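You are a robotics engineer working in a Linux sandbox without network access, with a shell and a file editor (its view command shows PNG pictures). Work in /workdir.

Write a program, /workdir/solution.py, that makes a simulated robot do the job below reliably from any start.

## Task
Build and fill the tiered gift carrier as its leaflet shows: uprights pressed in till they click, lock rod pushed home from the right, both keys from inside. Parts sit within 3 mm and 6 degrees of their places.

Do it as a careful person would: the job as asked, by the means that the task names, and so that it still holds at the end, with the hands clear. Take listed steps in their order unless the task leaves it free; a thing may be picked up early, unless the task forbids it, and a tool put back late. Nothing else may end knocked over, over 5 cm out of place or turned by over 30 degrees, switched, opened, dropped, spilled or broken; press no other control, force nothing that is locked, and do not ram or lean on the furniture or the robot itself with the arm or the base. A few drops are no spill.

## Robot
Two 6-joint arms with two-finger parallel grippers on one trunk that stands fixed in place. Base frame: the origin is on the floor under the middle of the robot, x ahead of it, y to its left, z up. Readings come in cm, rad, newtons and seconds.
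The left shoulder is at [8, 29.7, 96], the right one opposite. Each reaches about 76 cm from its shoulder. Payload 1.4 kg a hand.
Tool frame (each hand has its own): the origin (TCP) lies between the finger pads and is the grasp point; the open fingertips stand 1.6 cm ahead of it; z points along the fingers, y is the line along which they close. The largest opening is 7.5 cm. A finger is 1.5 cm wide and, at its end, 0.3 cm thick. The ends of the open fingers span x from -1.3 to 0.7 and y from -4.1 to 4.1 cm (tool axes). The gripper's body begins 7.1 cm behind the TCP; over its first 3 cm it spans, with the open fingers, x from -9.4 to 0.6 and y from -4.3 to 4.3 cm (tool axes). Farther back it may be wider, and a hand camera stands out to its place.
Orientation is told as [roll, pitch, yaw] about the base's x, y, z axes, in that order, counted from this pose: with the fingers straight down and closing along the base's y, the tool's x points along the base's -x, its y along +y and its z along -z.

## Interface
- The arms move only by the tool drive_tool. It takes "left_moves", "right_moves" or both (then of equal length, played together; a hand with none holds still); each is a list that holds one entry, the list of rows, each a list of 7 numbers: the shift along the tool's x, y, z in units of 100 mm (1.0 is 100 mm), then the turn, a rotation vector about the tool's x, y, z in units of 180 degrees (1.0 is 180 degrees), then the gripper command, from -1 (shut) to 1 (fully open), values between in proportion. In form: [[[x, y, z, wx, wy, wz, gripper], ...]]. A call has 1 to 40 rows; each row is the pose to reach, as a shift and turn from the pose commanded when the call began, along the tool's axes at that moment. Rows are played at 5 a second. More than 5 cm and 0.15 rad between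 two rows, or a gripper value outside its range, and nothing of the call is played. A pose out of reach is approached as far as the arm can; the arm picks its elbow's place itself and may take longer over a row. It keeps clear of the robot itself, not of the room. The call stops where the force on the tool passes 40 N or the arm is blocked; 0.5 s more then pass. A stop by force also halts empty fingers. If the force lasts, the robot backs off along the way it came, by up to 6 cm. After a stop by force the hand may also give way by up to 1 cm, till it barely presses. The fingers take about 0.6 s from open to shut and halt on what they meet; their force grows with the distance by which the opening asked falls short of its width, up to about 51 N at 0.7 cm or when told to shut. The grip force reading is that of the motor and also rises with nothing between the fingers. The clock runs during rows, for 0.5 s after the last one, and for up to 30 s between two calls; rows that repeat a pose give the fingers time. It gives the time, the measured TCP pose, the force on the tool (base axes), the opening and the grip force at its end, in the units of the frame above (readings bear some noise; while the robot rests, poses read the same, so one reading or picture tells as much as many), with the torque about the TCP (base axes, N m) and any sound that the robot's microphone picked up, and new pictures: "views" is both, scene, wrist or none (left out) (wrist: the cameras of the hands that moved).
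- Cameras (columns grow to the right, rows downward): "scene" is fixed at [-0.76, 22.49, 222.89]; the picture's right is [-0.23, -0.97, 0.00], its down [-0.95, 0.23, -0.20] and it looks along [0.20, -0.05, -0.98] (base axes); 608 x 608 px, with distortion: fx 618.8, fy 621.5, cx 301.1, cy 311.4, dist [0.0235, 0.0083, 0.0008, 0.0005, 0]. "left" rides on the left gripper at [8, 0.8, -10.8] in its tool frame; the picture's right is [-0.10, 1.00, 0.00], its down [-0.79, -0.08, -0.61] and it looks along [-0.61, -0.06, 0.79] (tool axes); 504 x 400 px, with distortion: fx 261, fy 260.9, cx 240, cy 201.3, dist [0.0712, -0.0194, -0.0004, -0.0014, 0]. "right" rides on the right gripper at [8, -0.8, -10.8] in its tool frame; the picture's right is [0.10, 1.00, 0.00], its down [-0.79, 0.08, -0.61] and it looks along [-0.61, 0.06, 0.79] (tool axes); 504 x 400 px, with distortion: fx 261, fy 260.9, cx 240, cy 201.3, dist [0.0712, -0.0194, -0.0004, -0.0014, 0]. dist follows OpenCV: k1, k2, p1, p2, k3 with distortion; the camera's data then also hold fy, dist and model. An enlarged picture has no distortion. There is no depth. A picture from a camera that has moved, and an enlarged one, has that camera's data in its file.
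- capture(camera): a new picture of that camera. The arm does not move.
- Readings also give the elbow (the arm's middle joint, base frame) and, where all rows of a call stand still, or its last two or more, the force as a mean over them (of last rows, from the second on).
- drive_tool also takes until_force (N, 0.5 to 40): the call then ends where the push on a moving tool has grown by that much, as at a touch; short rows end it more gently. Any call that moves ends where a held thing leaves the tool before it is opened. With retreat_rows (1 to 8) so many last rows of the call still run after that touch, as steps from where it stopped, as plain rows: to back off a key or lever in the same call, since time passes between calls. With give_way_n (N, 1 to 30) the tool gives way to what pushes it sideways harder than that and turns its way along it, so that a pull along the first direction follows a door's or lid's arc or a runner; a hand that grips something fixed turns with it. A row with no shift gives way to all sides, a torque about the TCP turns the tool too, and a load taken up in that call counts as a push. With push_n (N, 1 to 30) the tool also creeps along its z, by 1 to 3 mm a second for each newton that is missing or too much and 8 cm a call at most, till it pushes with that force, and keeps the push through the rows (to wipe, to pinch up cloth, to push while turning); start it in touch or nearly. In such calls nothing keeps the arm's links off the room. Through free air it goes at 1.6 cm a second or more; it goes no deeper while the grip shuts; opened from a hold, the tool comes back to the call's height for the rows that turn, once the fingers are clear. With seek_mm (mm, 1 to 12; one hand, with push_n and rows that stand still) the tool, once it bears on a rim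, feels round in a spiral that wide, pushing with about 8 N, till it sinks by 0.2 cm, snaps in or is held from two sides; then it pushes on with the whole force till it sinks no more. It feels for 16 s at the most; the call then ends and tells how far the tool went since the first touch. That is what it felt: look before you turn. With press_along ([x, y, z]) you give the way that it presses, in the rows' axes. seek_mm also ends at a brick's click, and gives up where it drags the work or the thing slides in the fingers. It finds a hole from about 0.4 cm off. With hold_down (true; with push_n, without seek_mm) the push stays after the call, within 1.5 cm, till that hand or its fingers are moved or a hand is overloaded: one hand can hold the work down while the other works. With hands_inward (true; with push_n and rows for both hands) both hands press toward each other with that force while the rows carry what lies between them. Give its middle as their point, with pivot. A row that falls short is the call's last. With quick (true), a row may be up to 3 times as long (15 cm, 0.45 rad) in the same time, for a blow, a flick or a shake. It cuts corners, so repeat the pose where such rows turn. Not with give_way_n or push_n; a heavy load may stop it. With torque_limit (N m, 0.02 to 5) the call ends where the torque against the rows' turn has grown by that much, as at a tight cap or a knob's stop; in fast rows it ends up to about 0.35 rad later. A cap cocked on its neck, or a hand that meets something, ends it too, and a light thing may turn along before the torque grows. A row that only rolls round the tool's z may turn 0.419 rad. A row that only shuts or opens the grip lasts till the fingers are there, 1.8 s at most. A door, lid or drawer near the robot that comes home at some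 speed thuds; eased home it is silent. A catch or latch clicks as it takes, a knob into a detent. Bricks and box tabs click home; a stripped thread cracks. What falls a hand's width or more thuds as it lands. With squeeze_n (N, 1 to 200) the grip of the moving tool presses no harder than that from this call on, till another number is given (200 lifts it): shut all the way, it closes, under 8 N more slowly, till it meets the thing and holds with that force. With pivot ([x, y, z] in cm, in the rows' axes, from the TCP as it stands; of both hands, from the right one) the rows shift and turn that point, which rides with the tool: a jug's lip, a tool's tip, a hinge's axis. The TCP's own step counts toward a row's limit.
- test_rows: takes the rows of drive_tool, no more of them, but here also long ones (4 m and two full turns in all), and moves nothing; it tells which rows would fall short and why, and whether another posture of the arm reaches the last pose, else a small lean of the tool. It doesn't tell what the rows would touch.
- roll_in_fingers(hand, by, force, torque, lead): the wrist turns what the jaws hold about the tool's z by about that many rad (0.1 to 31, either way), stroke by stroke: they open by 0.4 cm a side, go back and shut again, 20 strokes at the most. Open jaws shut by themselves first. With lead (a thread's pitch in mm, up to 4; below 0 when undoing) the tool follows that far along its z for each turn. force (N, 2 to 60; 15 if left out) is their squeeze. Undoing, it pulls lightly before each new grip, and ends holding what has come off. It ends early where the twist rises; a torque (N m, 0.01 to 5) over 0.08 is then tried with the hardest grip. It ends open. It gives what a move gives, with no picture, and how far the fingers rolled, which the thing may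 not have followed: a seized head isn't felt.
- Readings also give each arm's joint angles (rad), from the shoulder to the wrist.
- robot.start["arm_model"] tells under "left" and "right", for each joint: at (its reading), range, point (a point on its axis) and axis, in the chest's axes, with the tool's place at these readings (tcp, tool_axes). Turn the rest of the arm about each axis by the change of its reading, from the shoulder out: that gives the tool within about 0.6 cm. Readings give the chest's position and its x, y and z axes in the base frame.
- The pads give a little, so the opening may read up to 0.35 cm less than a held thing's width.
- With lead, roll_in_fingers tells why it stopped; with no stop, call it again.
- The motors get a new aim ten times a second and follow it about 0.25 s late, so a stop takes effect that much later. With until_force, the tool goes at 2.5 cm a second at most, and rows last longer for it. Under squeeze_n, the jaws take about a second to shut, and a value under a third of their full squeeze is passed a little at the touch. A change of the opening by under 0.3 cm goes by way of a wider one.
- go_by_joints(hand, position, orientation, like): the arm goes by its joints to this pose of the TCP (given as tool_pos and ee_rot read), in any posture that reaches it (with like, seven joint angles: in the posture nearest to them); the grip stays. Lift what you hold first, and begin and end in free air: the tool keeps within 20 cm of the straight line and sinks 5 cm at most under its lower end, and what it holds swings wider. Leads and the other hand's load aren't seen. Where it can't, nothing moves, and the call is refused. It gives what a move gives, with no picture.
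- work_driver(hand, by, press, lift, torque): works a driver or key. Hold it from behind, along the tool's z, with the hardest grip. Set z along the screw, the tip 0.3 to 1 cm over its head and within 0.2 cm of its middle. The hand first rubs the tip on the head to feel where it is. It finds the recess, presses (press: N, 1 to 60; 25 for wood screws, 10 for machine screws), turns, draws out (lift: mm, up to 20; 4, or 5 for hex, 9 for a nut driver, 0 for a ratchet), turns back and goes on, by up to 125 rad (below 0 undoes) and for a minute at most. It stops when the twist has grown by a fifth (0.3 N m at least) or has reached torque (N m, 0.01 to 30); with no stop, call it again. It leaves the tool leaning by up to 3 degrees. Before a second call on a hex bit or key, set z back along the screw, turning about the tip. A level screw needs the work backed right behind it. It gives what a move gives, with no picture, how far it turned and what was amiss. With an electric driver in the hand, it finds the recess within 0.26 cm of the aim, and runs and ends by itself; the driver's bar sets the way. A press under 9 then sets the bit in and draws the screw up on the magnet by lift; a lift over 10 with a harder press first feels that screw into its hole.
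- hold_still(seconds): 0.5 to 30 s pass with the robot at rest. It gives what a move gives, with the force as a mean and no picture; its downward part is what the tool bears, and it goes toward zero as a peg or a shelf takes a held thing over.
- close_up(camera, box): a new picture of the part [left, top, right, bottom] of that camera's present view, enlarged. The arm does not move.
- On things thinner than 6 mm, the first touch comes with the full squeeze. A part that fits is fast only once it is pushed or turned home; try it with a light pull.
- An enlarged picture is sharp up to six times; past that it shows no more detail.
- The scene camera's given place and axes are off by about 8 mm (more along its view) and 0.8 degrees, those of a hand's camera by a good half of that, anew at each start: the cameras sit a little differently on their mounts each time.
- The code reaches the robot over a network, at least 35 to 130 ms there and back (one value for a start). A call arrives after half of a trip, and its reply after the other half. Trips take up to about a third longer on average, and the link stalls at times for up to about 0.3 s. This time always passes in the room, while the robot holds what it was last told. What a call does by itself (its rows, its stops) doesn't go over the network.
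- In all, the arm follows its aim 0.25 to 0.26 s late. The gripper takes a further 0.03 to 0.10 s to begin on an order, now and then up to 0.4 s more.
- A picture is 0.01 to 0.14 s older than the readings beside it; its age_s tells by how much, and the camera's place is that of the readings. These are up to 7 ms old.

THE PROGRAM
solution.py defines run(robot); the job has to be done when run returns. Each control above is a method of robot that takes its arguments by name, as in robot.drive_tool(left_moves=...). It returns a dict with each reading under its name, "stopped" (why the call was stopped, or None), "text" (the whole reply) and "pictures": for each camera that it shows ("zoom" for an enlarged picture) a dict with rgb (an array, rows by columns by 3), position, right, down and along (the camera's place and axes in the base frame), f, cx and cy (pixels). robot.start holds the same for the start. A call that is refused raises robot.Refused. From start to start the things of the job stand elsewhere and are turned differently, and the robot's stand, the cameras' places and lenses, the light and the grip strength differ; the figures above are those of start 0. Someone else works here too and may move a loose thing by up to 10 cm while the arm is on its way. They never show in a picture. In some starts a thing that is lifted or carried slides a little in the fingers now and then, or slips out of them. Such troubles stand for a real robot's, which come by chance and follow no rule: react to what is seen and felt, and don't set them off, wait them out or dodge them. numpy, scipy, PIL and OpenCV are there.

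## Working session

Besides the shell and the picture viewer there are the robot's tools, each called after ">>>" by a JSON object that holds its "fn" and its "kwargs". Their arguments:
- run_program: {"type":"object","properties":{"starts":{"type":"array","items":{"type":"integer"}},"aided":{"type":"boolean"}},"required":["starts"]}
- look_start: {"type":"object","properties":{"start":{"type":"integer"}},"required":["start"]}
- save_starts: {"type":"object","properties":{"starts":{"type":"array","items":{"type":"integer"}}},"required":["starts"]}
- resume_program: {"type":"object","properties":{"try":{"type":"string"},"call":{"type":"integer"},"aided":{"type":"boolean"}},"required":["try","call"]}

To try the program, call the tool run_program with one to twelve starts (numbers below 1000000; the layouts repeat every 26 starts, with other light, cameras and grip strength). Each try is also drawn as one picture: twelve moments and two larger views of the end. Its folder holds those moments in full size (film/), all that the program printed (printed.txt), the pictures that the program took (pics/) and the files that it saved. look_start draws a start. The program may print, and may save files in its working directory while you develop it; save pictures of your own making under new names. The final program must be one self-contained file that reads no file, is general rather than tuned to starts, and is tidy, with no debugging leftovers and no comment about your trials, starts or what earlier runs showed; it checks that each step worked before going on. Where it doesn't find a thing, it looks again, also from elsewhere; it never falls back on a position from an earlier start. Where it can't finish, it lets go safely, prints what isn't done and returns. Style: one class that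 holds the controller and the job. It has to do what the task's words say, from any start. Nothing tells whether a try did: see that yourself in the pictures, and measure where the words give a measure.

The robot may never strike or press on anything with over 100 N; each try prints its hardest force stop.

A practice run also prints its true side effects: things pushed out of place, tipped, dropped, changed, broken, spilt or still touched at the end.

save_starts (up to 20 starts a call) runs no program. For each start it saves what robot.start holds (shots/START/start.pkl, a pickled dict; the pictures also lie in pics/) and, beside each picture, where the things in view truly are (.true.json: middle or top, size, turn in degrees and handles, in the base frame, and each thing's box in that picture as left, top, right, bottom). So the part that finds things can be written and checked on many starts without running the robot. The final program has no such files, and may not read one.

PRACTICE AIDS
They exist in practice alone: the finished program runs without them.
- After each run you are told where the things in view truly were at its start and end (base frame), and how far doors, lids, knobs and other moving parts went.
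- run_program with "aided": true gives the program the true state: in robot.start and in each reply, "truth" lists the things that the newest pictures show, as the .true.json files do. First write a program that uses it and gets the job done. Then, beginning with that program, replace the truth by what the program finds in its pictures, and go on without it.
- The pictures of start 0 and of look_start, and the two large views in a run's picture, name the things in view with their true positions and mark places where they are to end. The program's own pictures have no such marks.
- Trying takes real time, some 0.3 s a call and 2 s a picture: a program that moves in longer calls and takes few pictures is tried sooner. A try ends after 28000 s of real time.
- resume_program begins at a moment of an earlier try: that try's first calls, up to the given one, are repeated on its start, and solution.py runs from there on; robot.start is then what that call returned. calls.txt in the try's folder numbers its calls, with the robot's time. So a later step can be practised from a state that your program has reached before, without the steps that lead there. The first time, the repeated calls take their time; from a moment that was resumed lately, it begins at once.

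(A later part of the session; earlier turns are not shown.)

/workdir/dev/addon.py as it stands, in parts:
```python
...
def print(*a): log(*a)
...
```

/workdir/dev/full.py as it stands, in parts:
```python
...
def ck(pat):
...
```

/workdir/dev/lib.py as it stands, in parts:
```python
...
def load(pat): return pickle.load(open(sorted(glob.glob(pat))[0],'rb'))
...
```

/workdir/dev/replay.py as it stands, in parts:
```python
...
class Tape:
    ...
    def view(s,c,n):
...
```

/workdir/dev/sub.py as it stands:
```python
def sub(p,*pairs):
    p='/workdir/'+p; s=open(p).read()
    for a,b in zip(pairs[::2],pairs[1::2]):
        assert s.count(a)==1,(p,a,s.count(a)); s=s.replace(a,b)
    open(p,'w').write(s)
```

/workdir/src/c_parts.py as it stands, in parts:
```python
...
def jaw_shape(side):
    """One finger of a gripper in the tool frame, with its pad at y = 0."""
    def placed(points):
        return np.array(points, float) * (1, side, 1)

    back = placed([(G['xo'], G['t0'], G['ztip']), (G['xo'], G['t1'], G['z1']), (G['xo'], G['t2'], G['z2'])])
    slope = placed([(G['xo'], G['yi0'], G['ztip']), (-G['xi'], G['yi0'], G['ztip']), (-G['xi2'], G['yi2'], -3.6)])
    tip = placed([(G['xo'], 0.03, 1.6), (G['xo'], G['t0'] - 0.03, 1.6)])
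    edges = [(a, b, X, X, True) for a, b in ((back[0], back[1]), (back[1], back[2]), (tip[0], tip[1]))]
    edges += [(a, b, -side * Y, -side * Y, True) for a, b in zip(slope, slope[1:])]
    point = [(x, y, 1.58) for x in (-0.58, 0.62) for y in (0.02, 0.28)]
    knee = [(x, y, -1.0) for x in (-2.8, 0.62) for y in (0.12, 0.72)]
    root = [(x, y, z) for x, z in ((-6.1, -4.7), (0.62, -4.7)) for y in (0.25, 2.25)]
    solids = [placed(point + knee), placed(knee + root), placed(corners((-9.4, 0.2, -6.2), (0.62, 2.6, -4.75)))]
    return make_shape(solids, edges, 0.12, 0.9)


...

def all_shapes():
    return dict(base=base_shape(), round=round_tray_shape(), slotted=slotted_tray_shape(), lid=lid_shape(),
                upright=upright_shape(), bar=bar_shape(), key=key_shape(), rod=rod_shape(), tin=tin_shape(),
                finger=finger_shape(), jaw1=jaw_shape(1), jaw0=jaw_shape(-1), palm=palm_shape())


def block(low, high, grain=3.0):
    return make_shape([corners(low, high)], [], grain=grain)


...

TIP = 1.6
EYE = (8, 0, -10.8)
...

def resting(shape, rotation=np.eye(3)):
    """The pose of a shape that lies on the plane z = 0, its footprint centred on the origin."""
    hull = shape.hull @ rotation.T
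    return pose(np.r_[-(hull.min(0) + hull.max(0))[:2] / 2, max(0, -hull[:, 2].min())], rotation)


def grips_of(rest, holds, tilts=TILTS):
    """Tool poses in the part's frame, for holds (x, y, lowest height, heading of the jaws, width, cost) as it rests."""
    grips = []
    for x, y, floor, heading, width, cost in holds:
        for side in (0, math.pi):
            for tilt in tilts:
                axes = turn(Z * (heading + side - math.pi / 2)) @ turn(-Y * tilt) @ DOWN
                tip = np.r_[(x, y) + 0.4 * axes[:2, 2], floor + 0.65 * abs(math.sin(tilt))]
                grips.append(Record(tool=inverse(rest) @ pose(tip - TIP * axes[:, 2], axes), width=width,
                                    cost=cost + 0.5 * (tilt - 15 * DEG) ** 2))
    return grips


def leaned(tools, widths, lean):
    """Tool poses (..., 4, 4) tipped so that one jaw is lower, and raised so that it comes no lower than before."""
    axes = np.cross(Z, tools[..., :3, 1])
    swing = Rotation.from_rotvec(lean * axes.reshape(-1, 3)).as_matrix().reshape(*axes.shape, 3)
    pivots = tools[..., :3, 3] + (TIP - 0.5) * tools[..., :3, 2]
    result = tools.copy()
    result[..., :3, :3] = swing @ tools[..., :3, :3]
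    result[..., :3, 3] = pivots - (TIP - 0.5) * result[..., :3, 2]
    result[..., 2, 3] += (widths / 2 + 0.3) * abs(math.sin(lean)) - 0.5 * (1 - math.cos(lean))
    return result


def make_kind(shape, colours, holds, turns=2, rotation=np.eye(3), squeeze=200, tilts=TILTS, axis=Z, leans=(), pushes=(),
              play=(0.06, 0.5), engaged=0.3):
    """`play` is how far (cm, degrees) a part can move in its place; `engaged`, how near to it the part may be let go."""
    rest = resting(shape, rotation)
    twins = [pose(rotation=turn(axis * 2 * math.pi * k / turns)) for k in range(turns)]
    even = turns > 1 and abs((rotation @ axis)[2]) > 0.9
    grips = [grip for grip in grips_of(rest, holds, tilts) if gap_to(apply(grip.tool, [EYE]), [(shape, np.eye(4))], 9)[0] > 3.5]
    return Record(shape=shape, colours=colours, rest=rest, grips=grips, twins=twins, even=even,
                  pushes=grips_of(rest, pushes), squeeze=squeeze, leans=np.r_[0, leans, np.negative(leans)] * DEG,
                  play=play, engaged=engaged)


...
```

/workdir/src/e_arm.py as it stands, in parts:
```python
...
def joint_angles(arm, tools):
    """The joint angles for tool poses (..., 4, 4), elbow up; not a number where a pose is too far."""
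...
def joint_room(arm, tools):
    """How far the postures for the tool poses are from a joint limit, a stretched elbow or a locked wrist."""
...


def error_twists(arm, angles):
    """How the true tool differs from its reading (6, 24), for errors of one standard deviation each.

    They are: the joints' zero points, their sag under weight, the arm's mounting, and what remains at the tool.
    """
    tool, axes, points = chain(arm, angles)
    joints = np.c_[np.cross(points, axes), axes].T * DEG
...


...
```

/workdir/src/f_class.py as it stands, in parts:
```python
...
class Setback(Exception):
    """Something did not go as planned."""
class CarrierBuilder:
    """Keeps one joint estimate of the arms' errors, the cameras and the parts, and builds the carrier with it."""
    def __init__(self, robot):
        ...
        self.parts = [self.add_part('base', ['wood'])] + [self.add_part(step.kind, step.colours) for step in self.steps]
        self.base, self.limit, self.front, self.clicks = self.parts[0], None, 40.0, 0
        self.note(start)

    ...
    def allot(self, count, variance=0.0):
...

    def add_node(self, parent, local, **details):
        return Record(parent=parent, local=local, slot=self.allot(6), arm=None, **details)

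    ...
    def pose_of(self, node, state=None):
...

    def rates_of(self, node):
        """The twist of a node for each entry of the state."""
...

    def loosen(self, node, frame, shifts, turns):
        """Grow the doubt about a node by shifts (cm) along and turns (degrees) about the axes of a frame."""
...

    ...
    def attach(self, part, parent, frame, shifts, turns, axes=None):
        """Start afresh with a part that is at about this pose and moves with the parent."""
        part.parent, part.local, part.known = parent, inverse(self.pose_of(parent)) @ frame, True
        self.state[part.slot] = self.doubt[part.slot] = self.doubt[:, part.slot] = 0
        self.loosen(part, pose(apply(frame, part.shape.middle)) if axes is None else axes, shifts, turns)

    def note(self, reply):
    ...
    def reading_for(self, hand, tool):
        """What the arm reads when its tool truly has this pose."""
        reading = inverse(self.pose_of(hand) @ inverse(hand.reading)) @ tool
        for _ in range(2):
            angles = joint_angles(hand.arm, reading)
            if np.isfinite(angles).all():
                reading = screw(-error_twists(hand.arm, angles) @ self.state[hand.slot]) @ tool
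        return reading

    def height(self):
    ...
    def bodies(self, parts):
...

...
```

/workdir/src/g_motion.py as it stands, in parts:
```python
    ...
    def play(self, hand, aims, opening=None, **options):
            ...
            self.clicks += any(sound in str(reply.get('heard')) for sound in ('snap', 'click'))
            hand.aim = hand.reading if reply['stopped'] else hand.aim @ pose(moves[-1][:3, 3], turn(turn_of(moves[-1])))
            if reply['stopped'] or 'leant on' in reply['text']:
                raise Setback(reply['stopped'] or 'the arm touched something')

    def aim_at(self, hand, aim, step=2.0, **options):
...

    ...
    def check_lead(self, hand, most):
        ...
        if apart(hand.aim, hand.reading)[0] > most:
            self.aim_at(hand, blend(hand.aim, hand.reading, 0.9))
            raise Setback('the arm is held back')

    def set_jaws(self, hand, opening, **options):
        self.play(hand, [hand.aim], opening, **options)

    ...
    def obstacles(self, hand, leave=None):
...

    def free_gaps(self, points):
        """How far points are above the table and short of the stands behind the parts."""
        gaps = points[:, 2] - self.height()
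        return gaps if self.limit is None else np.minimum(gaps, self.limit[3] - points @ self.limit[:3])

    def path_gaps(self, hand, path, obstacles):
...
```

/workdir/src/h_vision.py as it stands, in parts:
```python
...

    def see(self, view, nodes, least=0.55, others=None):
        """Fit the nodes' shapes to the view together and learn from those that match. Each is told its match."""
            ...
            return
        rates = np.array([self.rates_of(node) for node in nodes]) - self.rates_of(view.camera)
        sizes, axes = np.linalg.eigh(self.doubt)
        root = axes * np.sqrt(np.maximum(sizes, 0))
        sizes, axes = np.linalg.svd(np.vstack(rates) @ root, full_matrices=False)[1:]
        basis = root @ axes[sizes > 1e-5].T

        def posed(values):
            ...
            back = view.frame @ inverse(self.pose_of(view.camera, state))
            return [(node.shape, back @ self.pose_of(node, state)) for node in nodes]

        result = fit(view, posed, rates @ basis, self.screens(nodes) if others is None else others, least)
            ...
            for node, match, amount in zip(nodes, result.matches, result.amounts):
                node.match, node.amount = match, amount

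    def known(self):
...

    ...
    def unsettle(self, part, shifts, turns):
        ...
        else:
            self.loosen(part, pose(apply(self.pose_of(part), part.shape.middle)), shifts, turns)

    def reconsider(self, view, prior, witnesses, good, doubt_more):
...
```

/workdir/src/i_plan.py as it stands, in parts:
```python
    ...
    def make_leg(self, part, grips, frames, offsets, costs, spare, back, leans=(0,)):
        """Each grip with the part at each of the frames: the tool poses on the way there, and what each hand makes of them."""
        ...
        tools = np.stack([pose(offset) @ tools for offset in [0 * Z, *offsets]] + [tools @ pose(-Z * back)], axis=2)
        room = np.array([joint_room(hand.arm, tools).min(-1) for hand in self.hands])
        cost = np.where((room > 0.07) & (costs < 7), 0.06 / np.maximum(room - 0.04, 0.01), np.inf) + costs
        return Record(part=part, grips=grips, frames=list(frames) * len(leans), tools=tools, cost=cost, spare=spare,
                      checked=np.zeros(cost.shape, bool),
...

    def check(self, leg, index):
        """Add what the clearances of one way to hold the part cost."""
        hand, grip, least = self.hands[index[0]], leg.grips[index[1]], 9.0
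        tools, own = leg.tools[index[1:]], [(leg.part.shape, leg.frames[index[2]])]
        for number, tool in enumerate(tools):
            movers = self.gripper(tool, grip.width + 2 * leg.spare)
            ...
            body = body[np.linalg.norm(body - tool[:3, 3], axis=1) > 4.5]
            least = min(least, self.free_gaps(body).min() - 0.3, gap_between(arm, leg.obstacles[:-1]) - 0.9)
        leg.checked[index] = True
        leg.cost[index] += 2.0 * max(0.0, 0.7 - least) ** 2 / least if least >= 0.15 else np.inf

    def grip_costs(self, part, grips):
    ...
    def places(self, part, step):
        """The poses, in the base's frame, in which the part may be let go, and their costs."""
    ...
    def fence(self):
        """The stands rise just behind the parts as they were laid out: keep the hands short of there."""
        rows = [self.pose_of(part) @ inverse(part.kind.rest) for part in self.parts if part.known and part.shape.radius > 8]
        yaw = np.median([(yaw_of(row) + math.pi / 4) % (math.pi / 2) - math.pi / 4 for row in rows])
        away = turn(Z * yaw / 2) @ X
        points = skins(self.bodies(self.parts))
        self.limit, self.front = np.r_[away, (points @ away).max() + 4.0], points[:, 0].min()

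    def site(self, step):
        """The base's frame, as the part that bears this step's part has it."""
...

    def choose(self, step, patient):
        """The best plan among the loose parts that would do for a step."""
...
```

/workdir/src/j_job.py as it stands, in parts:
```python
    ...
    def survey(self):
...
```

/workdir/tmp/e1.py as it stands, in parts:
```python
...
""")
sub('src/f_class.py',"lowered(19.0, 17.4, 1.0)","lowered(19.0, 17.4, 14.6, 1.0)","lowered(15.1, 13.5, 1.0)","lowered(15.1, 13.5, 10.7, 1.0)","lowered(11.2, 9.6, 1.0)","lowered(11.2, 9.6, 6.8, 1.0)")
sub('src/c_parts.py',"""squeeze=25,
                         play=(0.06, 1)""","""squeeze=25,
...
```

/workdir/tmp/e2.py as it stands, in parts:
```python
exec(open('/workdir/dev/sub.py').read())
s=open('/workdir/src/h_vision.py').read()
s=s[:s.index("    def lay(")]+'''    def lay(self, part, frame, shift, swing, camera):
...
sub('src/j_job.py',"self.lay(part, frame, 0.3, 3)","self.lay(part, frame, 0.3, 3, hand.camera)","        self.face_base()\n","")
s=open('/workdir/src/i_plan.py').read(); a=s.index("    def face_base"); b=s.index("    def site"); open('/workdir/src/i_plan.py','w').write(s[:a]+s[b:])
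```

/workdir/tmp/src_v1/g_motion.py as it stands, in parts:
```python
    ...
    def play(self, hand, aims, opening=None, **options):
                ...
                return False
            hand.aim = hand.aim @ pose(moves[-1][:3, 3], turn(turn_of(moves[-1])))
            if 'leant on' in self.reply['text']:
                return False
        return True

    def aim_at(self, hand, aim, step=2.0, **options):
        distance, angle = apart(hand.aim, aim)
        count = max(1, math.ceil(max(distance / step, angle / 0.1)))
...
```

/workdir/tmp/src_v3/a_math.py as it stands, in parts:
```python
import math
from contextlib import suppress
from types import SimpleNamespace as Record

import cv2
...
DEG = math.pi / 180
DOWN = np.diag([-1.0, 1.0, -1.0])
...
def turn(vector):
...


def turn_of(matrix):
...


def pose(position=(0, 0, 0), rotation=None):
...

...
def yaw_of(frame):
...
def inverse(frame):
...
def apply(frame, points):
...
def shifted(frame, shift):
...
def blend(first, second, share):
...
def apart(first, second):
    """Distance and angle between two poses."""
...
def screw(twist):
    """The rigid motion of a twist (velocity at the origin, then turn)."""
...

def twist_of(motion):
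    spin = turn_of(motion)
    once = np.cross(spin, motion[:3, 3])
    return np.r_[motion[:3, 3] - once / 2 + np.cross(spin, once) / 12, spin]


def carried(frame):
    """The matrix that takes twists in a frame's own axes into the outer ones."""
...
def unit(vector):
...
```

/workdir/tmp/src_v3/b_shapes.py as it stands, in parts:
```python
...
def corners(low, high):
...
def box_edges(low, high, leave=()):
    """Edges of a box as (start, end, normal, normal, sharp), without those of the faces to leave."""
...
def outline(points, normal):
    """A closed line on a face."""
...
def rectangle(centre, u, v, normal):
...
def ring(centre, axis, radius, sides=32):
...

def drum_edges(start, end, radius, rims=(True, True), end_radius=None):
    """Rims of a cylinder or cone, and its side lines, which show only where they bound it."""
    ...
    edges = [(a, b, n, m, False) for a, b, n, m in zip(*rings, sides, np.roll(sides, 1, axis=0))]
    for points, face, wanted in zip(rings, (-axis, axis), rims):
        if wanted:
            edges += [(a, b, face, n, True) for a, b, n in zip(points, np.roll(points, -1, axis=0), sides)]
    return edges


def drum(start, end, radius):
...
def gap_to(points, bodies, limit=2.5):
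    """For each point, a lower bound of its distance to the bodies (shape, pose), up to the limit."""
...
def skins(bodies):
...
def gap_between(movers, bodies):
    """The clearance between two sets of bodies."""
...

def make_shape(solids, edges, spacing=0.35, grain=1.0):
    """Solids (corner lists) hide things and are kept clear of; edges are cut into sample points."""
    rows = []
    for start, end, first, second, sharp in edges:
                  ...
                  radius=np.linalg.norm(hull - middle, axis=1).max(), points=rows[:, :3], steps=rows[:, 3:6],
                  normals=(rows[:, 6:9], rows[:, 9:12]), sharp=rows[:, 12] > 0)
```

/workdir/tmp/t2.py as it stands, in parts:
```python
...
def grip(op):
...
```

View /workdir/tmp/a.jpg

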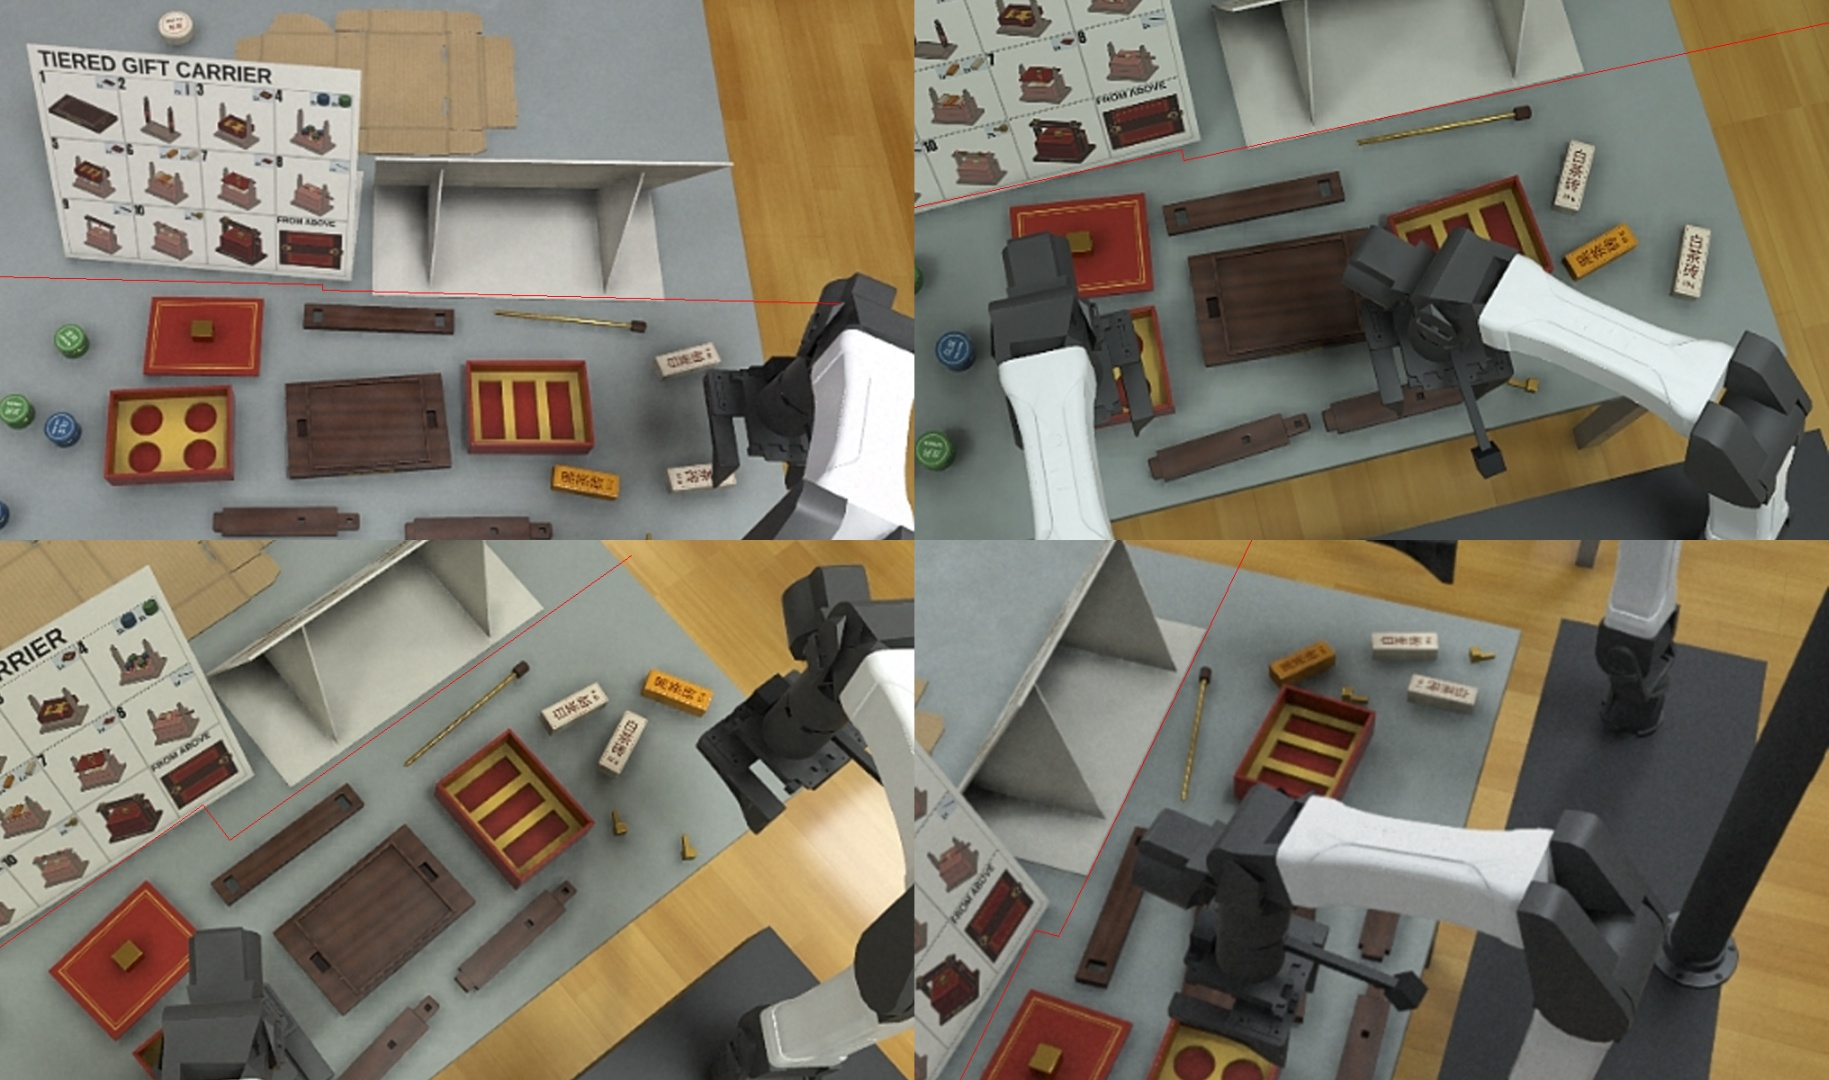

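```bash
cd /workdir && cp -r src tmp/src_v4 && python3 - <<'E'
s=open('src/c_parts.py').read()
head='''

# ---------------------------------------------------------------- the parts and the robot's hand (cm)

def frame_solids(bottom, top):
    """The four walls of a tier."""
    return [corners((-8, -6, bottom), (8, -5.55, top)), corners((-8, 5.55, bottom), (8, 6, top)),
            corners((-8, -6, bottom), (-7.55, 6, top)), corners((7.55, -6, bottom), (8, 6, top))]


def base_shape():
    slab = (-10.7, -6.6, 0.27), (10.7, 6.6, 1.8)
    edges = box_edges(*slab) + box_edges((-8, -6, 1.8), (8, 6, 2.39))
    for level in (1.8, 2.39):
        edges += rectangle((0, 0, level), X * 7.55, Y * 5.55, Z)
    for side in (-1, 1):
        edges += rectangle((side * 8.7, 0, 1.8), X * 0.615, Y * 1.26, Z)
    return make_shape([corners(*slab)] + frame_solids(1.8, 2.39), edges)


def tray_shape(hollows):
    edges = box_edges((-8, -6, 0.62), (8, 6, 4.48)) + hollows
    for level in (1.79, 4.48):
        edges += rectangle((0, 0, level), X * 7.55, Y * 5.55, Z)
    return make_shape([corners((-7.5, -5.5, 0), (7.5, 5.5, 1.79))] + frame_solids(0.62, 4.48), edges)


def round_tray_shape():
    wells = [ring((x, y, 1.79), Z, 2.18) for x in (-3.6, 3.6) for y in (-2.6, 2.6)]
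    return tray_shape([edge for well in wells for edge in outline(well, Z)])


def slotted_tray_shape():
    return tray_shape([edge for x in (-4.6, 0, 4.6) for edge in rectangle((x, 0, 1.79), X * 1.575, Y * 4.285, Z)])


def lid_shape():
    plate, knob = ((-8, -6, 0.62), (8, 6, 1.17)), ((-1.39, -1.18, 1.17), (1.39, 1.18, 3.38))
    edges = box_edges(*plate) + box_edges(*knob)
    for inset in (0.885, 1.065):
        edges += rectangle((0, 0, 1.17), X * (8 - inset), Y * (6 - inset), Z)
    for side in (-1, 1):
        edges += rectangle((side * 1.39, 0, 2.28), Y * 0.5, Z * 0.5, side * X)
    return make_shape([corners(*plate), corners(*knob)], edges)


def upright_shape():
    """The origin is on the lower shoulder; z runs up its length and x through its holes."""
    body = (-0.6, -1.8, 0), (0.6, 1.8, 14.72)
    foot = (-0.6, -1.21, -1.09), (0.6, 1.21, 0)
    head = (-0.6, -0.99, 14.72), (0.6, 0.99, 17.31)
    edges = [edge for box in (body, foot, head) for edge in box_edges(*box, leave=(Z, -Z))]
    edges += rectangle((0, 0, -1.24), X * 0.45, Y * 1.06, -Z) + rectangle((0, 0, 17.56), X * 0.35, Y * 0.74, Z)
    for side in (-1, 1):
        for level, half in ((10.1, 0.425), (16.3, 0.38)):
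            edges += rectangle((side * 0.6, 0, level), Y * half, Z * half, side * X)
        for level, inner, face in ((0, 1.21, -Z), (14.72, 0.99, Z)):
            outer = np.array([0.6, side * 1.8, level])
            edges.append((outer, outer - 1.2 * X, face, side * Y, True))
            edges += [(np.array([x, side * inner, level]), np.array([x, side * 1.8, level]), face, X * x / 0.6, True)
                      for x in (-0.6, 0.6)]
    return make_shape([corners(*body), corners(*foot), corners(*head)], edges, 0.25)


def bar_shape():
    plank = (-10.7, -1.8, 0), (10.7, 1.8, 1.2)
    holes = [edge for x in (-8.7, 8.7) for edge in rectangle((x, 0, 1.2), X * 0.665, Y * 1.05, Z)]
    return make_shape([corners(*plank)], box_edges(*plank) + holes, 0.25)


def key_shape():
    """The origin is under the head's shoulder; the shank points along x."""
    head, shank = ((-1.16, -0.7, 0), (0, 0.7, 1.6)), ((0, -0.3, 0.03), (2.07, 0.3, 0.63))
    return make_shape([corners(*head), corners(*shank)], box_edges(*head) + box_edges(*shank, leave=(-X,)), 0.1, 0.5)


def rod_shape():
    """The origin is on the axis at the head's shoulder; the tip points along -x."""
    neck, tip, head = -18.95 * X, -19.45 * X, (0.15 * X, 1.9 * X)
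    edges = drum_edges(0 * X, neck, 0.29, False) + drum_edges(neck, tip, 0.29, False, 0.08) + drum_edges(*head, 0.75)
    return make_shape([drum(0 * X, neck, 0.27), drum(*head, 0.73)], edges, 0.2, clarity=0.75)


def tin_shape():
    edges = drum_edges(0.15 * Z, 2.5 * Z, 2.09)
    edges += [edge for radius in (1.575, 1.695) for edge in outline(ring(2.6 * Z, Z, radius), Z)]
    return make_shape([drum(0 * Z, 2.5 * Z, 2.07)], edges)


def finger_shape():
    brick = (-1.47, -4.17, 0.03), (1.47, 4.17, 2.16)
    return make_shape([corners(*brick)], box_edges(*brick), 0.2)


def jaw_shape(side):
    """One finger of a gripper in the tool frame, with its pad at y = 0."""
    def placed(points):
        return np.array(points, float) * (1, side, 1)

    back = placed([(0.65, 0.3, 1.57), (0.65, 0.77, -1.07), (0.65, 2.3, -4.76)])
    slope = placed([(0.65, 0, 1.57), (-0.6, 0, 1.57), (-5.16, 0.19, -3.6)])
    tip = placed([(0.65, 0.03, 1.6), (0.65, 0.27, 1.6)])
'''
i=s.index("    edges = [(a, b, X, X, True) for a, b in ((back[0]")
s=head+s[i:]
a=s.index('def all_shapes'); b=s.index('def block')
s=s[:a]+s[b:]
a=s.index('TIP = 1.6'); b=s.index('def resting')
s=s[:a]+'''TIP = 1.6  # how far the fingertips stand ahead of the grasp point
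EYE = np.array([8, 0, -10.8])  # where a hand's camera sits
TILTS = np.arange(-54, 55, 6) * DEG


'''+s[b:]
a=s.index('def grips_of'); b=s.index('def leaned')
s=s[:a]+'''def grips_of(rest, holds, tilts=TILTS, steep=0.0):
    """Tool poses in the part's frame, for holds (x, y, lowest height, heading of the jaws, width, cost) as it rests.

    `steep` is the cost of tilts at which the hand's camera sees the part only from its end.
    """
    grips = []
    for (x, y, floor, heading, width, cost), side, tilt in product(holds, (0, math.pi), tilts):
        axes = turn(Z * (heading + side - math.pi / 2)) @ turn(-Y * tilt) @ DOWN
        tip = np.r_[(x, y) + 0.4 * axes[:2, 2], floor + 0.65 * abs(math.sin(tilt))]
        cost += 0.5 * (tilt - 15 * DEG) ** 2 + steep * np.clip(tilt / (18 * DEG) - 1.4, 0, 1.2) ** 2
        grips.append(Record(tool=inverse(rest) @ pose(tip - TIP * axes[:, 2], axes), width=width, cost=cost))
    return grips


'''+s[b:]
a=s.index('def make_kind')
s=s[:a]+'''def make_kind(shape, colours, holds, turns=2, axis=Z, rotation=np.eye(3), squeeze=200, tilts=TILTS, steep=0.0, leans=(),
              pushes=(), play=(0.06, 0.5), engaged=0.3, haze=0.0):
    """A kind of part. It looks the same in so many `turns` about its `axis`, and rests on the table in this `rotation`.

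    `play` is how far (cm, degrees) it can move in its place, and `engaged` how near to there it may be let go.
    `haze` is the doubt (cm) about its distance from a hand's camera that comes from judging that by its size.
    """
    rest = resting(shape, rotation)
    twins = [pose(rotation=turn(axis * 2 * math.pi * k / turns)) for k in range(turns)]
    grips = [grip for grip in grips_of(rest, holds, tilts, steep)
             if gap_to(apply(grip.tool, [EYE]), [(shape, np.eye(4))], 9)[0] > 3.5]
    return Record(shape=shape, colours=colours, rest=rest, grips=grips, twins=twins, squeeze=squeeze, play=play,
                  even=turns > 1 and abs((rotation @ axis)[2]) > 0.9, pushes=grips_of(rest, pushes), haze=haze,
                  leans=np.r_[0, leans, np.negative(leans)] * DEG, engaged=engaged)


def all_kinds():
    along, across = 0.0, math.pi / 2
    walls = [(x, -5.775, 2.7, across, 0.45, 0.02 * x * x) for x in (-4, -2, 0, 2, 4)]
    walls += [(7.775, y, 2.7, along, 0.45, 1.0) for y in (-3.9, 3.9)]
    return dict(
        base=make_kind(base_shape(), ['wood'], []),
        round=make_kind(round_tray_shape(), ['red', 'gold'], walls),
        slotted=make_kind(slotted_tray_shape(), ['red', 'gold'], walls),
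        lid=make_kind(lid_shape(), ['red', 'gold'], [(0, 0, 1.6, across, 2.36, 0), (0, 0, 1.6, along, 2.78, 0)]),
        bar=make_kind(
            bar_shape(), ['wood'],
            [(x, 0, 0.12, across, 3.6, 0.015 * x * x) for x in (0, 3, 6, 8, 9.5)] + [(10.03, 0, 0.2, along, 1.33, 2.0)],
            leans=(5, 10, 15), play=(0.04, 0.3), engaged=0.8),
        upright=make_kind(
            upright_shape(), ['wood'], [(x, 0, 0.12, across, 3.6, 0.02 * (x + 1.5) ** 2) for x in (-4, -1.5, 1, 3.5)],
            rotation=turn(Y * math.pi / 2), tilts=np.r_[-48:-20:3, 21:49:3] * DEG, play=(0.03, 0.3), engaged=0.9),
        rod=make_kind(
            rod_shape(), ['gold', 'wood'], [(9.75, 0, 0.12, across, 1.45, 0), (7.0, 0, 0.1, across, 0.58, 1.0)],
            turns=24, axis=X, rotation=turn(-Y * 1.35 * DEG), leans=(7, 14, 21, 28), play=(0.08, 0.3), engaged=0.6,
            pushes=[(11.3, 0, 0.1, heading, 0, 0) for heading in (along, across)], haze=0.15),
        finger=make_kind(
            finger_shape(), None, [(0, y, 1.25, along, 2.97, 0.05 * y * y) for y in (0, 2)],
            squeeze=25, steep=1.5, leans=(7, 12), play=(0.06, 1), engaged=0.4, haze=0.2),
        tin=make_kind(
            tin_shape(), None, [(0, 0, 1.35, along, 4.18, 0), (0, 0, 1.65, along, 4.18, 0.4)],
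            turns=24, squeeze=25, steep=1.0, leans=(6, 10), engaged=0.5, haze=0.12),
        key=make_kind(
            key_shape(), ['gold'], [(-1.05, 0, 0.4, across, 1.4, 0), (-1.04, 0, 0.8, along, 1.16, 1.5)],
            turns=1, squeeze=25, play=(0.06, 2), engaged=0.2, haze=0.2,
            pushes=[(-2.3, 0, 0.55, heading * DEG, 0, 0) for heading in range(0, 180, 30)]))
'''
open('src/c_parts.py','w').write(s)
exec(open('dev/sub.py').read())
sub('src/a_math.py','from contextlib import suppress\n','from contextlib import suppress\nfrom itertools import product\n',
'''def twist_of(motion):
    spin = turn_of(motion)
    once = np.cross(spin, motion[:3, 3])
    return np.r_[motion[:3, 3] - once / 2 + np.cross(spin, once) / 12, spin]


''','')
sub('src/b_shapes.py','def drum_edges(start, end, radius, rims=(True, True), end_radius=None):','def drum_edges(start, end, radius, rims=True, end_radius=None):',
'''    for points, face, wanted in zip(rings, (-axis, axis), rims):
        if wanted:
            edges += [(a, b, face, n, True) for a, b, n in zip(points, np.roll(points, -1, axis=0), sides)]
''','''    for points, face in zip(rings, (-axis, axis)) if rims else ():
        edges += [(a, b, face, n, True) for a, b, n in zip(points, np.roll(points, -1, axis=0), sides)]
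''',
'''def make_shape(solids, edges, spacing=0.35, grain=1.0):
    """Solids (corner lists) hide things and are kept clear of; edges are cut into sample points."""
''','''def make_shape(solids, edges, spacing=0.35, grain=1.0, clarity=1.0):
    """Solids (corner lists) hide things and are kept clear of; edges are cut into sample points.

    `clarity` is the share of the edges that a picture can be expected to show.
    """
''','normals=(rows[:, 6:9], rows[:, 9:12]), sharp=rows[:, 12] > 0)','normals=(rows[:, 6:9], rows[:, 9:12]), sharp=rows[:, 12] > 0, clarity=clarity)')
E
grep -n "G\[" src/*.py | head; grep -n "twist_of\|all_shapes" src/*.py dev/*.py | cut -c1-80
```

```text
(no output)
```

```bash
cd /workdir && python3 - <<'E'
exec(open('dev/sub.py').read())
sub('src/f_class.py',
'''        self.base, self.limit, self.front, self.clicks = self.parts[0], None, 40.0, 0
''','''        self.base, self.stands, self.front, self.clicks = self.parts[0], None, 40.0, 0
        for hand in self.hands:
            hand.haze = self.allot(1)
''',
'''    def add_node(self, parent''','''    def forget(self, slot, variance=0.0):
        self.state[slot] = self.doubt[slot] = self.doubt[:, slot] = 0
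        self.doubt[slot, slot] = variance * np.eye(slot.stop - slot.start)

    def add_node(self, parent''',
'''        self.state[part.slot] = self.doubt[part.slot] = self.doubt[:, part.slot] = 0
        self.loosen(part, pose(apply(frame, part.shape.middle)) if axes is None else axes, shifts, turns)
''','''        self.forget(part.slot)
        self.loosen(part, pose(self.middle(part)) if axes is None else axes, shifts, turns)
''',
'''    def rates_of(self, node):''','''    def middle(self, part):
        return apply(self.pose_of(part), part.shape.middle)

    def rates_of(self, node):''',
'''        reading = inverse(self.pose_of(hand) @ inverse(hand.reading)) @ tool
        for _ in range(2):
            angles = joint_angles(hand.arm, reading)
            if np.isfinite(angles).all():
                reading = screw(-error_twists(hand.arm, angles) @ self.state[hand.slot]) @ tool
        return reading
''','''        reading, angles = tool, hand.angles
        for _ in range(3):
            found = joint_angles(hand.arm, reading)
            angles = found if np.isfinite(found).all() else angles
            reading = screw(-error_twists(hand.arm, angles) @ self.state[hand.slot]) @ tool
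        return reading
''')
sub('src/g_motion.py',
'''            hand.aim = hand.reading if reply['stopped'] else hand.aim @ pose(moves[-1][:3, 3], turn(turn_of(moves[-1])))
            if reply['stopped'] or 'leant on' in reply['text']:
                raise Setback(reply['stopped'] or 'the arm touched something')
''','''            hand.aim = hand.aim @ pose(moves[-1][:3, 3], turn(turn_of(moves[-1])))
            if reply['stopped'] or 'out of reach' in reply['text']:
                hand.aim = hand.reading
                raise Setback(reply['stopped'] or 'the arm does not reach')
            if 'leant on' in reply['text']:
                raise Setback('the arm touched something')
''',
'''            self.aim_at(hand, blend(hand.aim, hand.reading, 0.9))
            raise Setback('the arm is held back')
''','''            self.aim_at(hand, blend(hand.aim, hand.reading, 0.9))
            if apart(hand.aim, hand.reading)[0] > 0.7 * most:
                hand.aim = hand.reading
            raise Setback('the arm is held back')
''',
'''        return gaps if self.limit is None else np.minimum(gaps, self.limit[3] - points @ self.limit[:3])
''','''        if self.stands:
            limits = np.where(points[:, 1] > self.stands.split + 3, self.stands.left, self.stands.right)
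            gaps = np.minimum(gaps, limits - points[:, 0])
        return gaps
''')
sub('src/h_vision.py',
'''        rates = np.array([self.rates_of(node) for node in nodes]) - self.rates_of(view.camera)
''','''        rates = np.array([self.rates_of(node) for node in nodes]) - self.rates_of(view.camera)
        hazes = np.array([self.haze_rates(view, node) for node in nodes])
        rates[:, :3] += hazes
''',
'''            return [(node.shape, back @ self.pose_of(node, state)) for node in nodes]
''','''            return [(node.shape, shifted(back @ self.pose_of(node, state), haze @ state)) for node, haze in zip(nodes, hazes)]
''',
'''    def see(self, view, nodes''','''    def haze_rates(self, view, node):
        """How a node seems to shift with the state: a hand's camera misjudges the distance of the hand's load."""
        hand, rates = view.camera.parent, np.zeros((3, len(self.state)))
        if hand and node is hand.load:
            rates[:, hand.haze.start] = node.kind.haze * unit(self.middle(node) - view.frame[:3, 3])
        return rates

    def see(self, view, nodes''',
'''                node.match, node.amount = match, amount
''','''                node.match, node.amount = min(1.0, match / node.shape.clarity), amount
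''',
'''            self.loosen(part, pose(apply(self.pose_of(part), part.shape.middle)), shifts, turns)
''','''            self.loosen(part, pose(self.middle(part)), shifts, turns)
''')
sub('src/i_plan.py',
'''        room = np.array([joint_room(hand.arm, tools).min(-1) for hand in self.hands])
        cost = np.where((room > 0.07) & (costs < 7), 0.06 / np.maximum(room - 0.04, 0.01), np.inf) + costs
''','''        room = np.array([joint_room(hand.arm, tools).min(-1) for hand in self.hands])
        cost = np.where((room > 0.07) & (costs < 7), cramp(room), np.inf) + costs
''',
'''        """Add what the clearances of one way to hold the part cost."""
''','''        """Add what the clearances and the arm's errors cost for one way to hold the part."""
''',
'''            least = min(least, self.free_gaps(body).min() - 0.3, gap_between(arm, leg.obstacles[:-1]) - 0.9)
        leg.checked[index] = True
        leg.cost[index] += 2.0 * max(0.0, 0.7 - least) ** 2 / least if least >= 0.15 else np.inf
''','''            least = min(least, self.free_gaps(body).min() - 0.3, self.free_gaps(skins(arm[1:])).min() + 0.85,
                        gap_between(arm, leg.obstacles[:-1]) - 0.9)
        leg.checked[index] = True
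        leg.cost[index] += 2.0 * max(0.0, 0.7 - least) ** 2 / least if least >= 0.15 else np.inf
        if least >= 0.15:
            true, read = joint_room(hand.arm, np.array([tools, [self.reading_for(hand, tool) for tool in tools]])).min(1)
            leg.cost[index] += max(0.0, cramp(read) - cramp(true)) if read > 0.045 else np.inf
''',
'''        """The stands rise just behind the parts as they were laid out: keep the hands short of there."""
        rows = [self.pose_of(part) @ inverse(part.kind.rest) for part in self.parts if part.known and part.shape.radius > 8]
        yaw = np.median([(yaw_of(row) + math.pi / 4) % (math.pi / 2) - math.pi / 4 for row in rows])
        away = turn(Z * yaw / 2) @ X
        points = skins(self.bodies(self.parts))
        self.limit, self.front = np.r_[away, (points @ away).max() + 4.0], points[:, 0].min()
''','''        """A stand rises just behind the parts as they are laid out, on either side: keep the hands short of there."""
        if self.base.known:
            points, (x, y, _) = skins(self.bodies(self.parts)), self.middle(self.base)
            left, right = (points[side * (points[:, 1] - y - 8) > 0, 0].max(initial=x + 14) + 4 for side in (1, -1))
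            self.stands, self.front = Record(split=y + 8, left=left, right=right), points[:, 0].min()
''')
open('src/e_arm.py','a').write('')
sub('src/e_arm.py','''def error_twists(arm''','''def cramp(room):
    """What it costs to work with so little room in the joints."""
    return 0.06 / np.maximum(room - 0.04, 0.01)


def error_twists(arm''')
E
cat > tmp/plans.py <<'E'
# planner costs for all steps on survey checkpoints
exec(open('/workdir/dev/full.py').read()); import sys
for run in sys.argv[1:]:
    c=ck('/workdir/runs/%s/ck_*survey.pkl'%run); f=CarrierBuilder(c.robot); c.trunk=f.trunk; out=[]; t=time.time(); c.fence()
    for h,g in zip(c.hands,f.hands): h.arm=g.arm
    for st in c.steps:
        try: p=c.choose(st,True)
        except Setback as e: out.append('NONE'); p=None; part=[q for q in c.known() if q.name==st.kind and not any(o.part is q for o in c.steps)][0]
        if p: part=p.part; out.append('%s%.1f%s%s'%(p.hand.name[0],p.cost,'S'*p.staged,'(%d)'%round(-math.degrees(math.asin(p.grip.tool[2,0]))) if st.kind in('finger','tin') else '/%.1f'%p.grip.width if st.kind in ('key','rod') else ''))
        st.part,st.seat,st.done=part,st.place,True; c.attach(part,c.base,c.pose_of(c.base)@st.place,0.03,0.2)
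    print(run[4:],' '.join(out),'%.0fs'%(time.time()-t),flush=True)
E
(python3 tmp/plans.py 025_start0 028_start27 028_start2 028_start29 027_start4 028_start5 025_start6 > tmp/p1.txt 2>&1 &  python3 tmp/plans.py 028_start33 027_start34 028_start9 028_start36 025_start11 028_start38 > tmp/p2.txt 2>&1; wait); cat tmp/p1.txt tmp/p2.txt
```

```text
start0 r4.0S r5.8S l0.7 l0.9(6) l0.9(24) l0.9(24) l1.9(42) r0.5 r2.8(30) r3.3(-24) r0.9(-12) l0.2 r1.2/1.4 l0.6 r1.8/1.4 r1.3/1.4 21s
start27 r0.8 r0.5 r0.5 l2.6(36) r1.1(24) l1.1(24) l1.6(36) r0.3 r2.4(24) r2.7(12) r0.5(18) l0.7 r6.0/1.4 l3.0 r1.3/1.4 r2.8/1.4 12s
start2 l1.1 r3.9S l0.6 l0.9(24) l0.9(24) l0.9(24) l0.9(24) r0.5 r3.3(30) r5.8S(6) l0.6(24) l0.2 r6.6S/0.6 l0.5 l3.6/1.4 r4.4/1.2 20s
start29 l0.9 r4.7S l0.6 l0.9(24) l0.9(24) l0.9(24) l1.1(30) r0.4 r2.7(30) r3.2(42) r1.0(24) l0.3 r3.7/1.4 l2.6 l1.7/1.4 r1.4/1.4 15s
start4 r1.1 r1.2 l0.3 l0.6(-6) l0.9(24) l1.0(24) l1.0(24) r0.4 r2.5(18) r4.6(18) r0.4(18) l0.3 r6.6S/0.6 l0.5 r4.5S/1.4 r1.2/1.4 16s
start5 l0.9 r0.6 l0.3 l0.8(0) l0.9(24) l0.9(24) l1.0(24) r0.3 r2.5(18) r3.9(12) r0.4(18) l0.3 r6.5S/0.6 l1.0 r4.6S/1.4 r1.3/1.4 21s
start6 r0.7 r0.6 l0.8 r1.4(30) l1.2(30) l2.1(42) l1.1(30) r0.4 r2.5(24) r2.9(42) r0.5(18) l0.5 r4.3/1.4 l6.2 r1.6/1.4 r1.5/1.4 10s
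start33 l0.9 r0.8 l0.4 l0.9(-6) l1.0(24) l1.0(24) l0.9(24) r0.4 r2.5(24) r2.8(18) r0.9(24) l0.4 r0.8/1.4 l1.4 r2.4/1.4 r1.3/1.4 10s
start34 l0.9 r1.6 l0.5 l0.8(-6) l0.9(24) l0.9(24) l1.1(30) r0.3 r2.6(24) r3.0(30) r0.7(24) l0.3 r6.9S/0.6 l2.5 r4.6S/1.4 r1.3/1.4 12s
start9 r0.9 r0.7 l0.3 l0.9(0) l1.0(24) l1.0(24) l1.2(30) r0.4 r2.4(18) r2.7(18) r0.4(18) l0.4 r3.8/1.4 l0.6 r1.3/1.4 r4.1/1.2 10s
start36 r0.7 r0.6 l0.4 l0.9(0) l0.9(24) l1.0(24) l1.0(24) r0.4 r2.4(18) r2.7(12) r0.4(18) l0.4 r1.4/1.4 r5.2 r3.9/1.2 r1.6/1.4 16s
start11 r0.7 r0.9 l0.3 l0.8(0) l1.0(24) l1.1(12) l1.0(0) r0.4 r2.5(12) r2.6(12) r0.4(18) l0.4 r3.6/1.4 l1.7 r3.9/1.2 r1.3/1.4 18s
start38 r4.4S NONE l0.4 l0.7(-6) l0.9(24) l1.0(24) l1.0(24) r0.4 r2.6(24) r3.0(30) r0.9(24) l0.3 r1.5/1.4 l0.8 r4.5S/1.4 r1.7/1.4 17s
```

```bash
cd /workdir && cat > tmp/why.py <<'E'
exec(open('/workdir/dev/full.py').read()); import sys
def study(run,k):
    c=ck('/workdir/runs/%s/ck_*survey.pkl'%run); f=CarrierBuilder(c.robot); c.trunk=f.trunk; c.fence()
    for h,g in zip(c.hands,f.hands): h.arm=g.arm
    for st in c.steps[:k]:
        part=min([q for q in c.known() if q.name==st.kind and st.colours in (None,q.colours) and not any(o.part is q for o in c.steps)],key=lambda q:-c.middle(q)[1])
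        st.part,st.seat,st.done=part,st.place,True; c.attach(part,c.base,c.pose_of(c.base)@st.place,0.03,0.2)
    st=c.steps[k]; out=[]
    def go(tag):
        try: p=c.choose(st,True); out.append('%s %s%.1f%s'%(tag,p.hand.name[0],p.cost,'S'*p.staged))
        except Setback: out.append(tag+' NONE')
    go('all'); rf=c.reading_for; c.reading_for=lambda h,t:t; go('noread'); c.reading_for=rf
    s=c.stands; c.stands=Record(split=s.split,left=s.left+2,right=s.right+2); go('fence+2'); c.stands=None; go('nofence')
    print(run,st.name,'base',c.middle(c.base)[:2],'fence %.1f %.1f'%(s.left,s.right),' | '.join(out),flush=True)
for a in sys.argv[1:]: study(a.split(':')[0],int(a.split(':')[1]))
E
(python3 tmp/why.py 028_start38:1 028_start27:12 025_start6:13 025_start0:1 > tmp/p1.txt 2>&1 & python3 tmp/why.py 028_start36:13 028_start2:12 028_start5:12 028_start29:1 > tmp/p2.txt 2>&1; wait); cat tmp/p1.txt tmp/p2.txt
```

```text
028_start38 right upright base [42.712  9.132] fence 68.1 67.2 all NONE | noread l6.5S | fence+2 NONE | nofence NONE
028_start27 lock rod base [ 44.951 -10.749] fence 70.9 65.1 all r6.0 | noread r6.0 | fence+2 r4.8 | nofence r4.8
025_start6 handle bar base [48.249 -4.564] fence 74.3 71.2 all l6.2 | noread l4.5 | fence+2 l6.2 | nofence l6.2
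025_start0 right upright base [37.847 12.438] fence 64.0 60.9 all r4.0S | noread r4.1S | fence+2 r4.0S | nofence r4.0S
028_start36 handle bar base [41.14  -3.446] fence 64.9 63.6 all r5.2 | noread r5.2 | fence+2 r1.7 | nofence r0.7
028_start2 lock rod base [37.696 15.232] fence 61.0 60.6 all r6.6S | noread r6.6S | fence+2 r3.6 | nofence r0.7
028_start5 lock rod base [40.612  2.67 ] fence 66.7 62.2 all r6.5S | noread r6.2S | fence+2 r3.9 | nofence r1.7
028_start29 right upright base [46.212  6.967] fence 68.6 67.2 all r6.2S | noread r4.7S | fence+2 r4.7S | nofence r3.9S
```

```bash
cd /workdir && python3 - <<'E'
exec(open('dev/sub.py').read())
sub('src/i_plan.py',
'''        tools, own = leg.tools[index[1:]], [(leg.part.shape, leg.frames[index[2]])]
''','''        tools, own, beyond = leg.tools[index[1:]], [(leg.part.shape, leg.frames[index[2]])], 0.0
''',
'''            least = min(least, self.free_gaps(body).min() - 0.3, self.free_gaps(skins(arm[1:])).min() + 0.85,
                        gap_between(arm, leg.obstacles[:-1]) - 0.9)
        leg.checked[index] = True
        leg.cost[index] += 2.0 * max(0.0, 0.7 - least) ** 2 / least if least >= 0.15 else np.inf
        if least >= 0.15:
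            true, read = joint_room(hand.arm, np.array([tools, [self.reading_for(hand, tool) for tool in tools]])).min(1)
            leg.cost[index] += max(0.0, cramp(read) - cramp(true)) if read > 0.045 else np.inf
''','''            least = min(least, self.free_gaps(body).min() - 0.3, gap_between(arm, leg.obstacles[:-1]) - 0.9)
            beyond = max(beyond, -0.3 - self.free_gaps(skins(arm[1:])).min())
        extra = np.inf
        if least >= 0.15 and beyond < 2:
            true, read = joint_room(hand.arm, np.array([tools, [self.reading_for(hand, tool) for tool in tools]])).min(1)
            if read > 0.015:
                extra = 2 * max(0.0, 0.7 - least) ** 2 / least + 12 * beyond ** 2 + max(0.0, cramp(read) - cramp(true))
        leg.checked[index], leg.cost[index] = True, leg.cost[index] + extra
''')
E
cat > tmp/up.py <<'E'
exec(open('/workdir/dev/full.py').read()); import sys
for run in sys.argv[1:]:
  c=ck('/workdir/runs/%s/ck_*survey.pkl'%run); f=CarrierBuilder(c.robot); c.trunk=f.trunk; c.fence()
  for h,g in zip(c.hands,f.hands): h.arm=g.arm
  print(run,c.middle(c.base)[:2],round(yaw_of(c.pose_of(c.base))/DEG), c.hands[0].arm.range.T)
  for k,st in enumerate(c.steps[:2]):
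    part=sorted([p for p in c.known() if p.name=='upright'],key=lambda q:-c.middle(q)[1])[k]; kind=part.kind; base=c.site(st)
    frames,costs=zip(*c.places(part,st))
    leg=c.make_leg(part,kind.grips,[base@F for F in frames],[base[:3,:3]@o for o in st.path],np.array(costs),0.3,0.0)
    for idx in zip(*np.nonzero(np.isfinite(leg.cost))): c.check(leg,idx)
    for h in (0,1):
        tot=leg.cost[h]+np.array([g.cost for g in kind.grips])[:,None]; o=np.argsort(tot.ravel())[:1]
        for i in o:
            gi,fi=np.unravel_index(i,tot.shape); T=leg.tools[gi,fi]; H=c.hands[h]
            print(' ',st.name[:5],H.name,'n',np.isfinite(tot).sum(),'%.1f'%tot[gi,fi],'z',T[0][:3,2].round(2),'h %.1f'%(T[0][2,3]-74),'q',joint_angles(H.arm,T[0]).round(2),'read',joint_angles(H.arm,c.reading_for(H,T[0])).round(2))
    st.part,st.seat,st.done=part,st.place,True; c.attach(part,c.base,c.pose_of(c.base)@st.place,0.03,0.2)
E
python3 tmp/up.py 028_start38 025_start0 028_start29; python3 tmp/why.py 028_start38:1
```

```text
028_start38 [42.712  9.132] -83 [[-2.583 -1.536  0.035 -1.536  0.035 -2.059]
 [ 1.22   2.059  3.054  1.536  3.107  2.059]]
  left  left n 47 0.5 z [ 0.08 -0.7  -0.71] h 11.6 q [-0.11  0.53  2.02  0.58  0.79  1.58] read [-0.12  0.53  2.02  0.56  0.73  1.63]
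  left  right n 32 0.4 z [-0.11  0.93 -0.36] h 8.7 q [ 0.72  0.93  1.51 -0.27  0.69 -0.48] read [ 0.73  0.92  1.51 -0.31  0.74 -0.46]
  right left n 0 inf z [ 0.08 -0.66 -0.74] h 6.7 q [ 0.51  0.65  1.77  0.23  1.   -0.8 ] read [ 0.5   0.66  1.76  0.23  0.93 -0.76]
  right right n 49 0.6 z [-0.1   0.83 -0.54] h 8.9 q [ 0.43  0.69  1.71  0.3   0.65 -1.03] read [ 0.44  0.69  1.71  0.27  0.69 -1.02]
025_start0 [37.847 12.438] -101 [[-2.583 -1.536  0.035 -1.536  0.035 -2.059]
 [ 1.22   2.059  3.054  1.536  3.107  2.059]]
  left  left n 40 0.4 z [-0.15 -0.8  -0.59] h 9.1 q [-0.21  0.88  1.67  1.08  0.73  0.95] read [-0.21  0.91  1.64  1.1   0.72  0.96]
  left  right n 32 0.4 z [ 0.17  0.92 -0.36] h 8.8 q [ 0.87  0.87  1.7  -0.58  1.09 -0.2 ] read [ 0.86  0.86  1.7  -0.63  1.09 -0.21]
  right left n 0 inf z [-0.12 -0.66 -0.74] h 6.8 q [ 0.5   0.5   1.99  0.38  0.88 -1.16] read [ 0.5   0.54  1.94  0.39  0.87 -1.14]
  right right n 28 0.4 z [ 0.16  0.88 -0.45] h 8.9 q [ 0.63  0.47  2.32 -0.61  0.91 -0.41] read [ 0.62  0.47  2.32 -0.66  0.92 -0.41]
028_start29 [46.212  6.967] -94 [[-2.583 -1.536  0.035 -1.536  0.035 -2.059]
 [ 1.22   2.059  3.054  1.536  3.107  2.059]]
  left  left n 48 0.3 z [-0.06 -0.81 -0.59] h 9.0 q [-0.07  0.94  1.52  0.87  0.64  1.34] read [-0.07  0.94  1.52  0.86  0.62  1.33]
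  left  right n 31 0.4 z [ 0.06  0.93 -0.36] h 8.8 q [ 0.65  0.94  1.5  -0.35  0.8  -0.39] read [ 0.67  0.94  1.51 -0.38  0.82 -0.4 ]
  right left n 0 inf z [-0.05 -0.67 -0.74] h 6.7 q [ 0.52  0.8   1.47  0.49  0.92 -1.  ] read [ 0.52  0.81  1.46  0.49  0.9  -1.01]
  right right n 32 0.5 z [ 0.06  0.89 -0.45] h 8.9 q [ 0.35  0.64  1.9  -0.08  0.62 -0.79] read [ 0.37  0.64  1.91 -0.11  0.65 -0.81]
028_start38 right upright base [42.712  9.132] fence 68.1 67.2 all NONE | noread l6.0S | fence+2 NONE | nofence NONE
```

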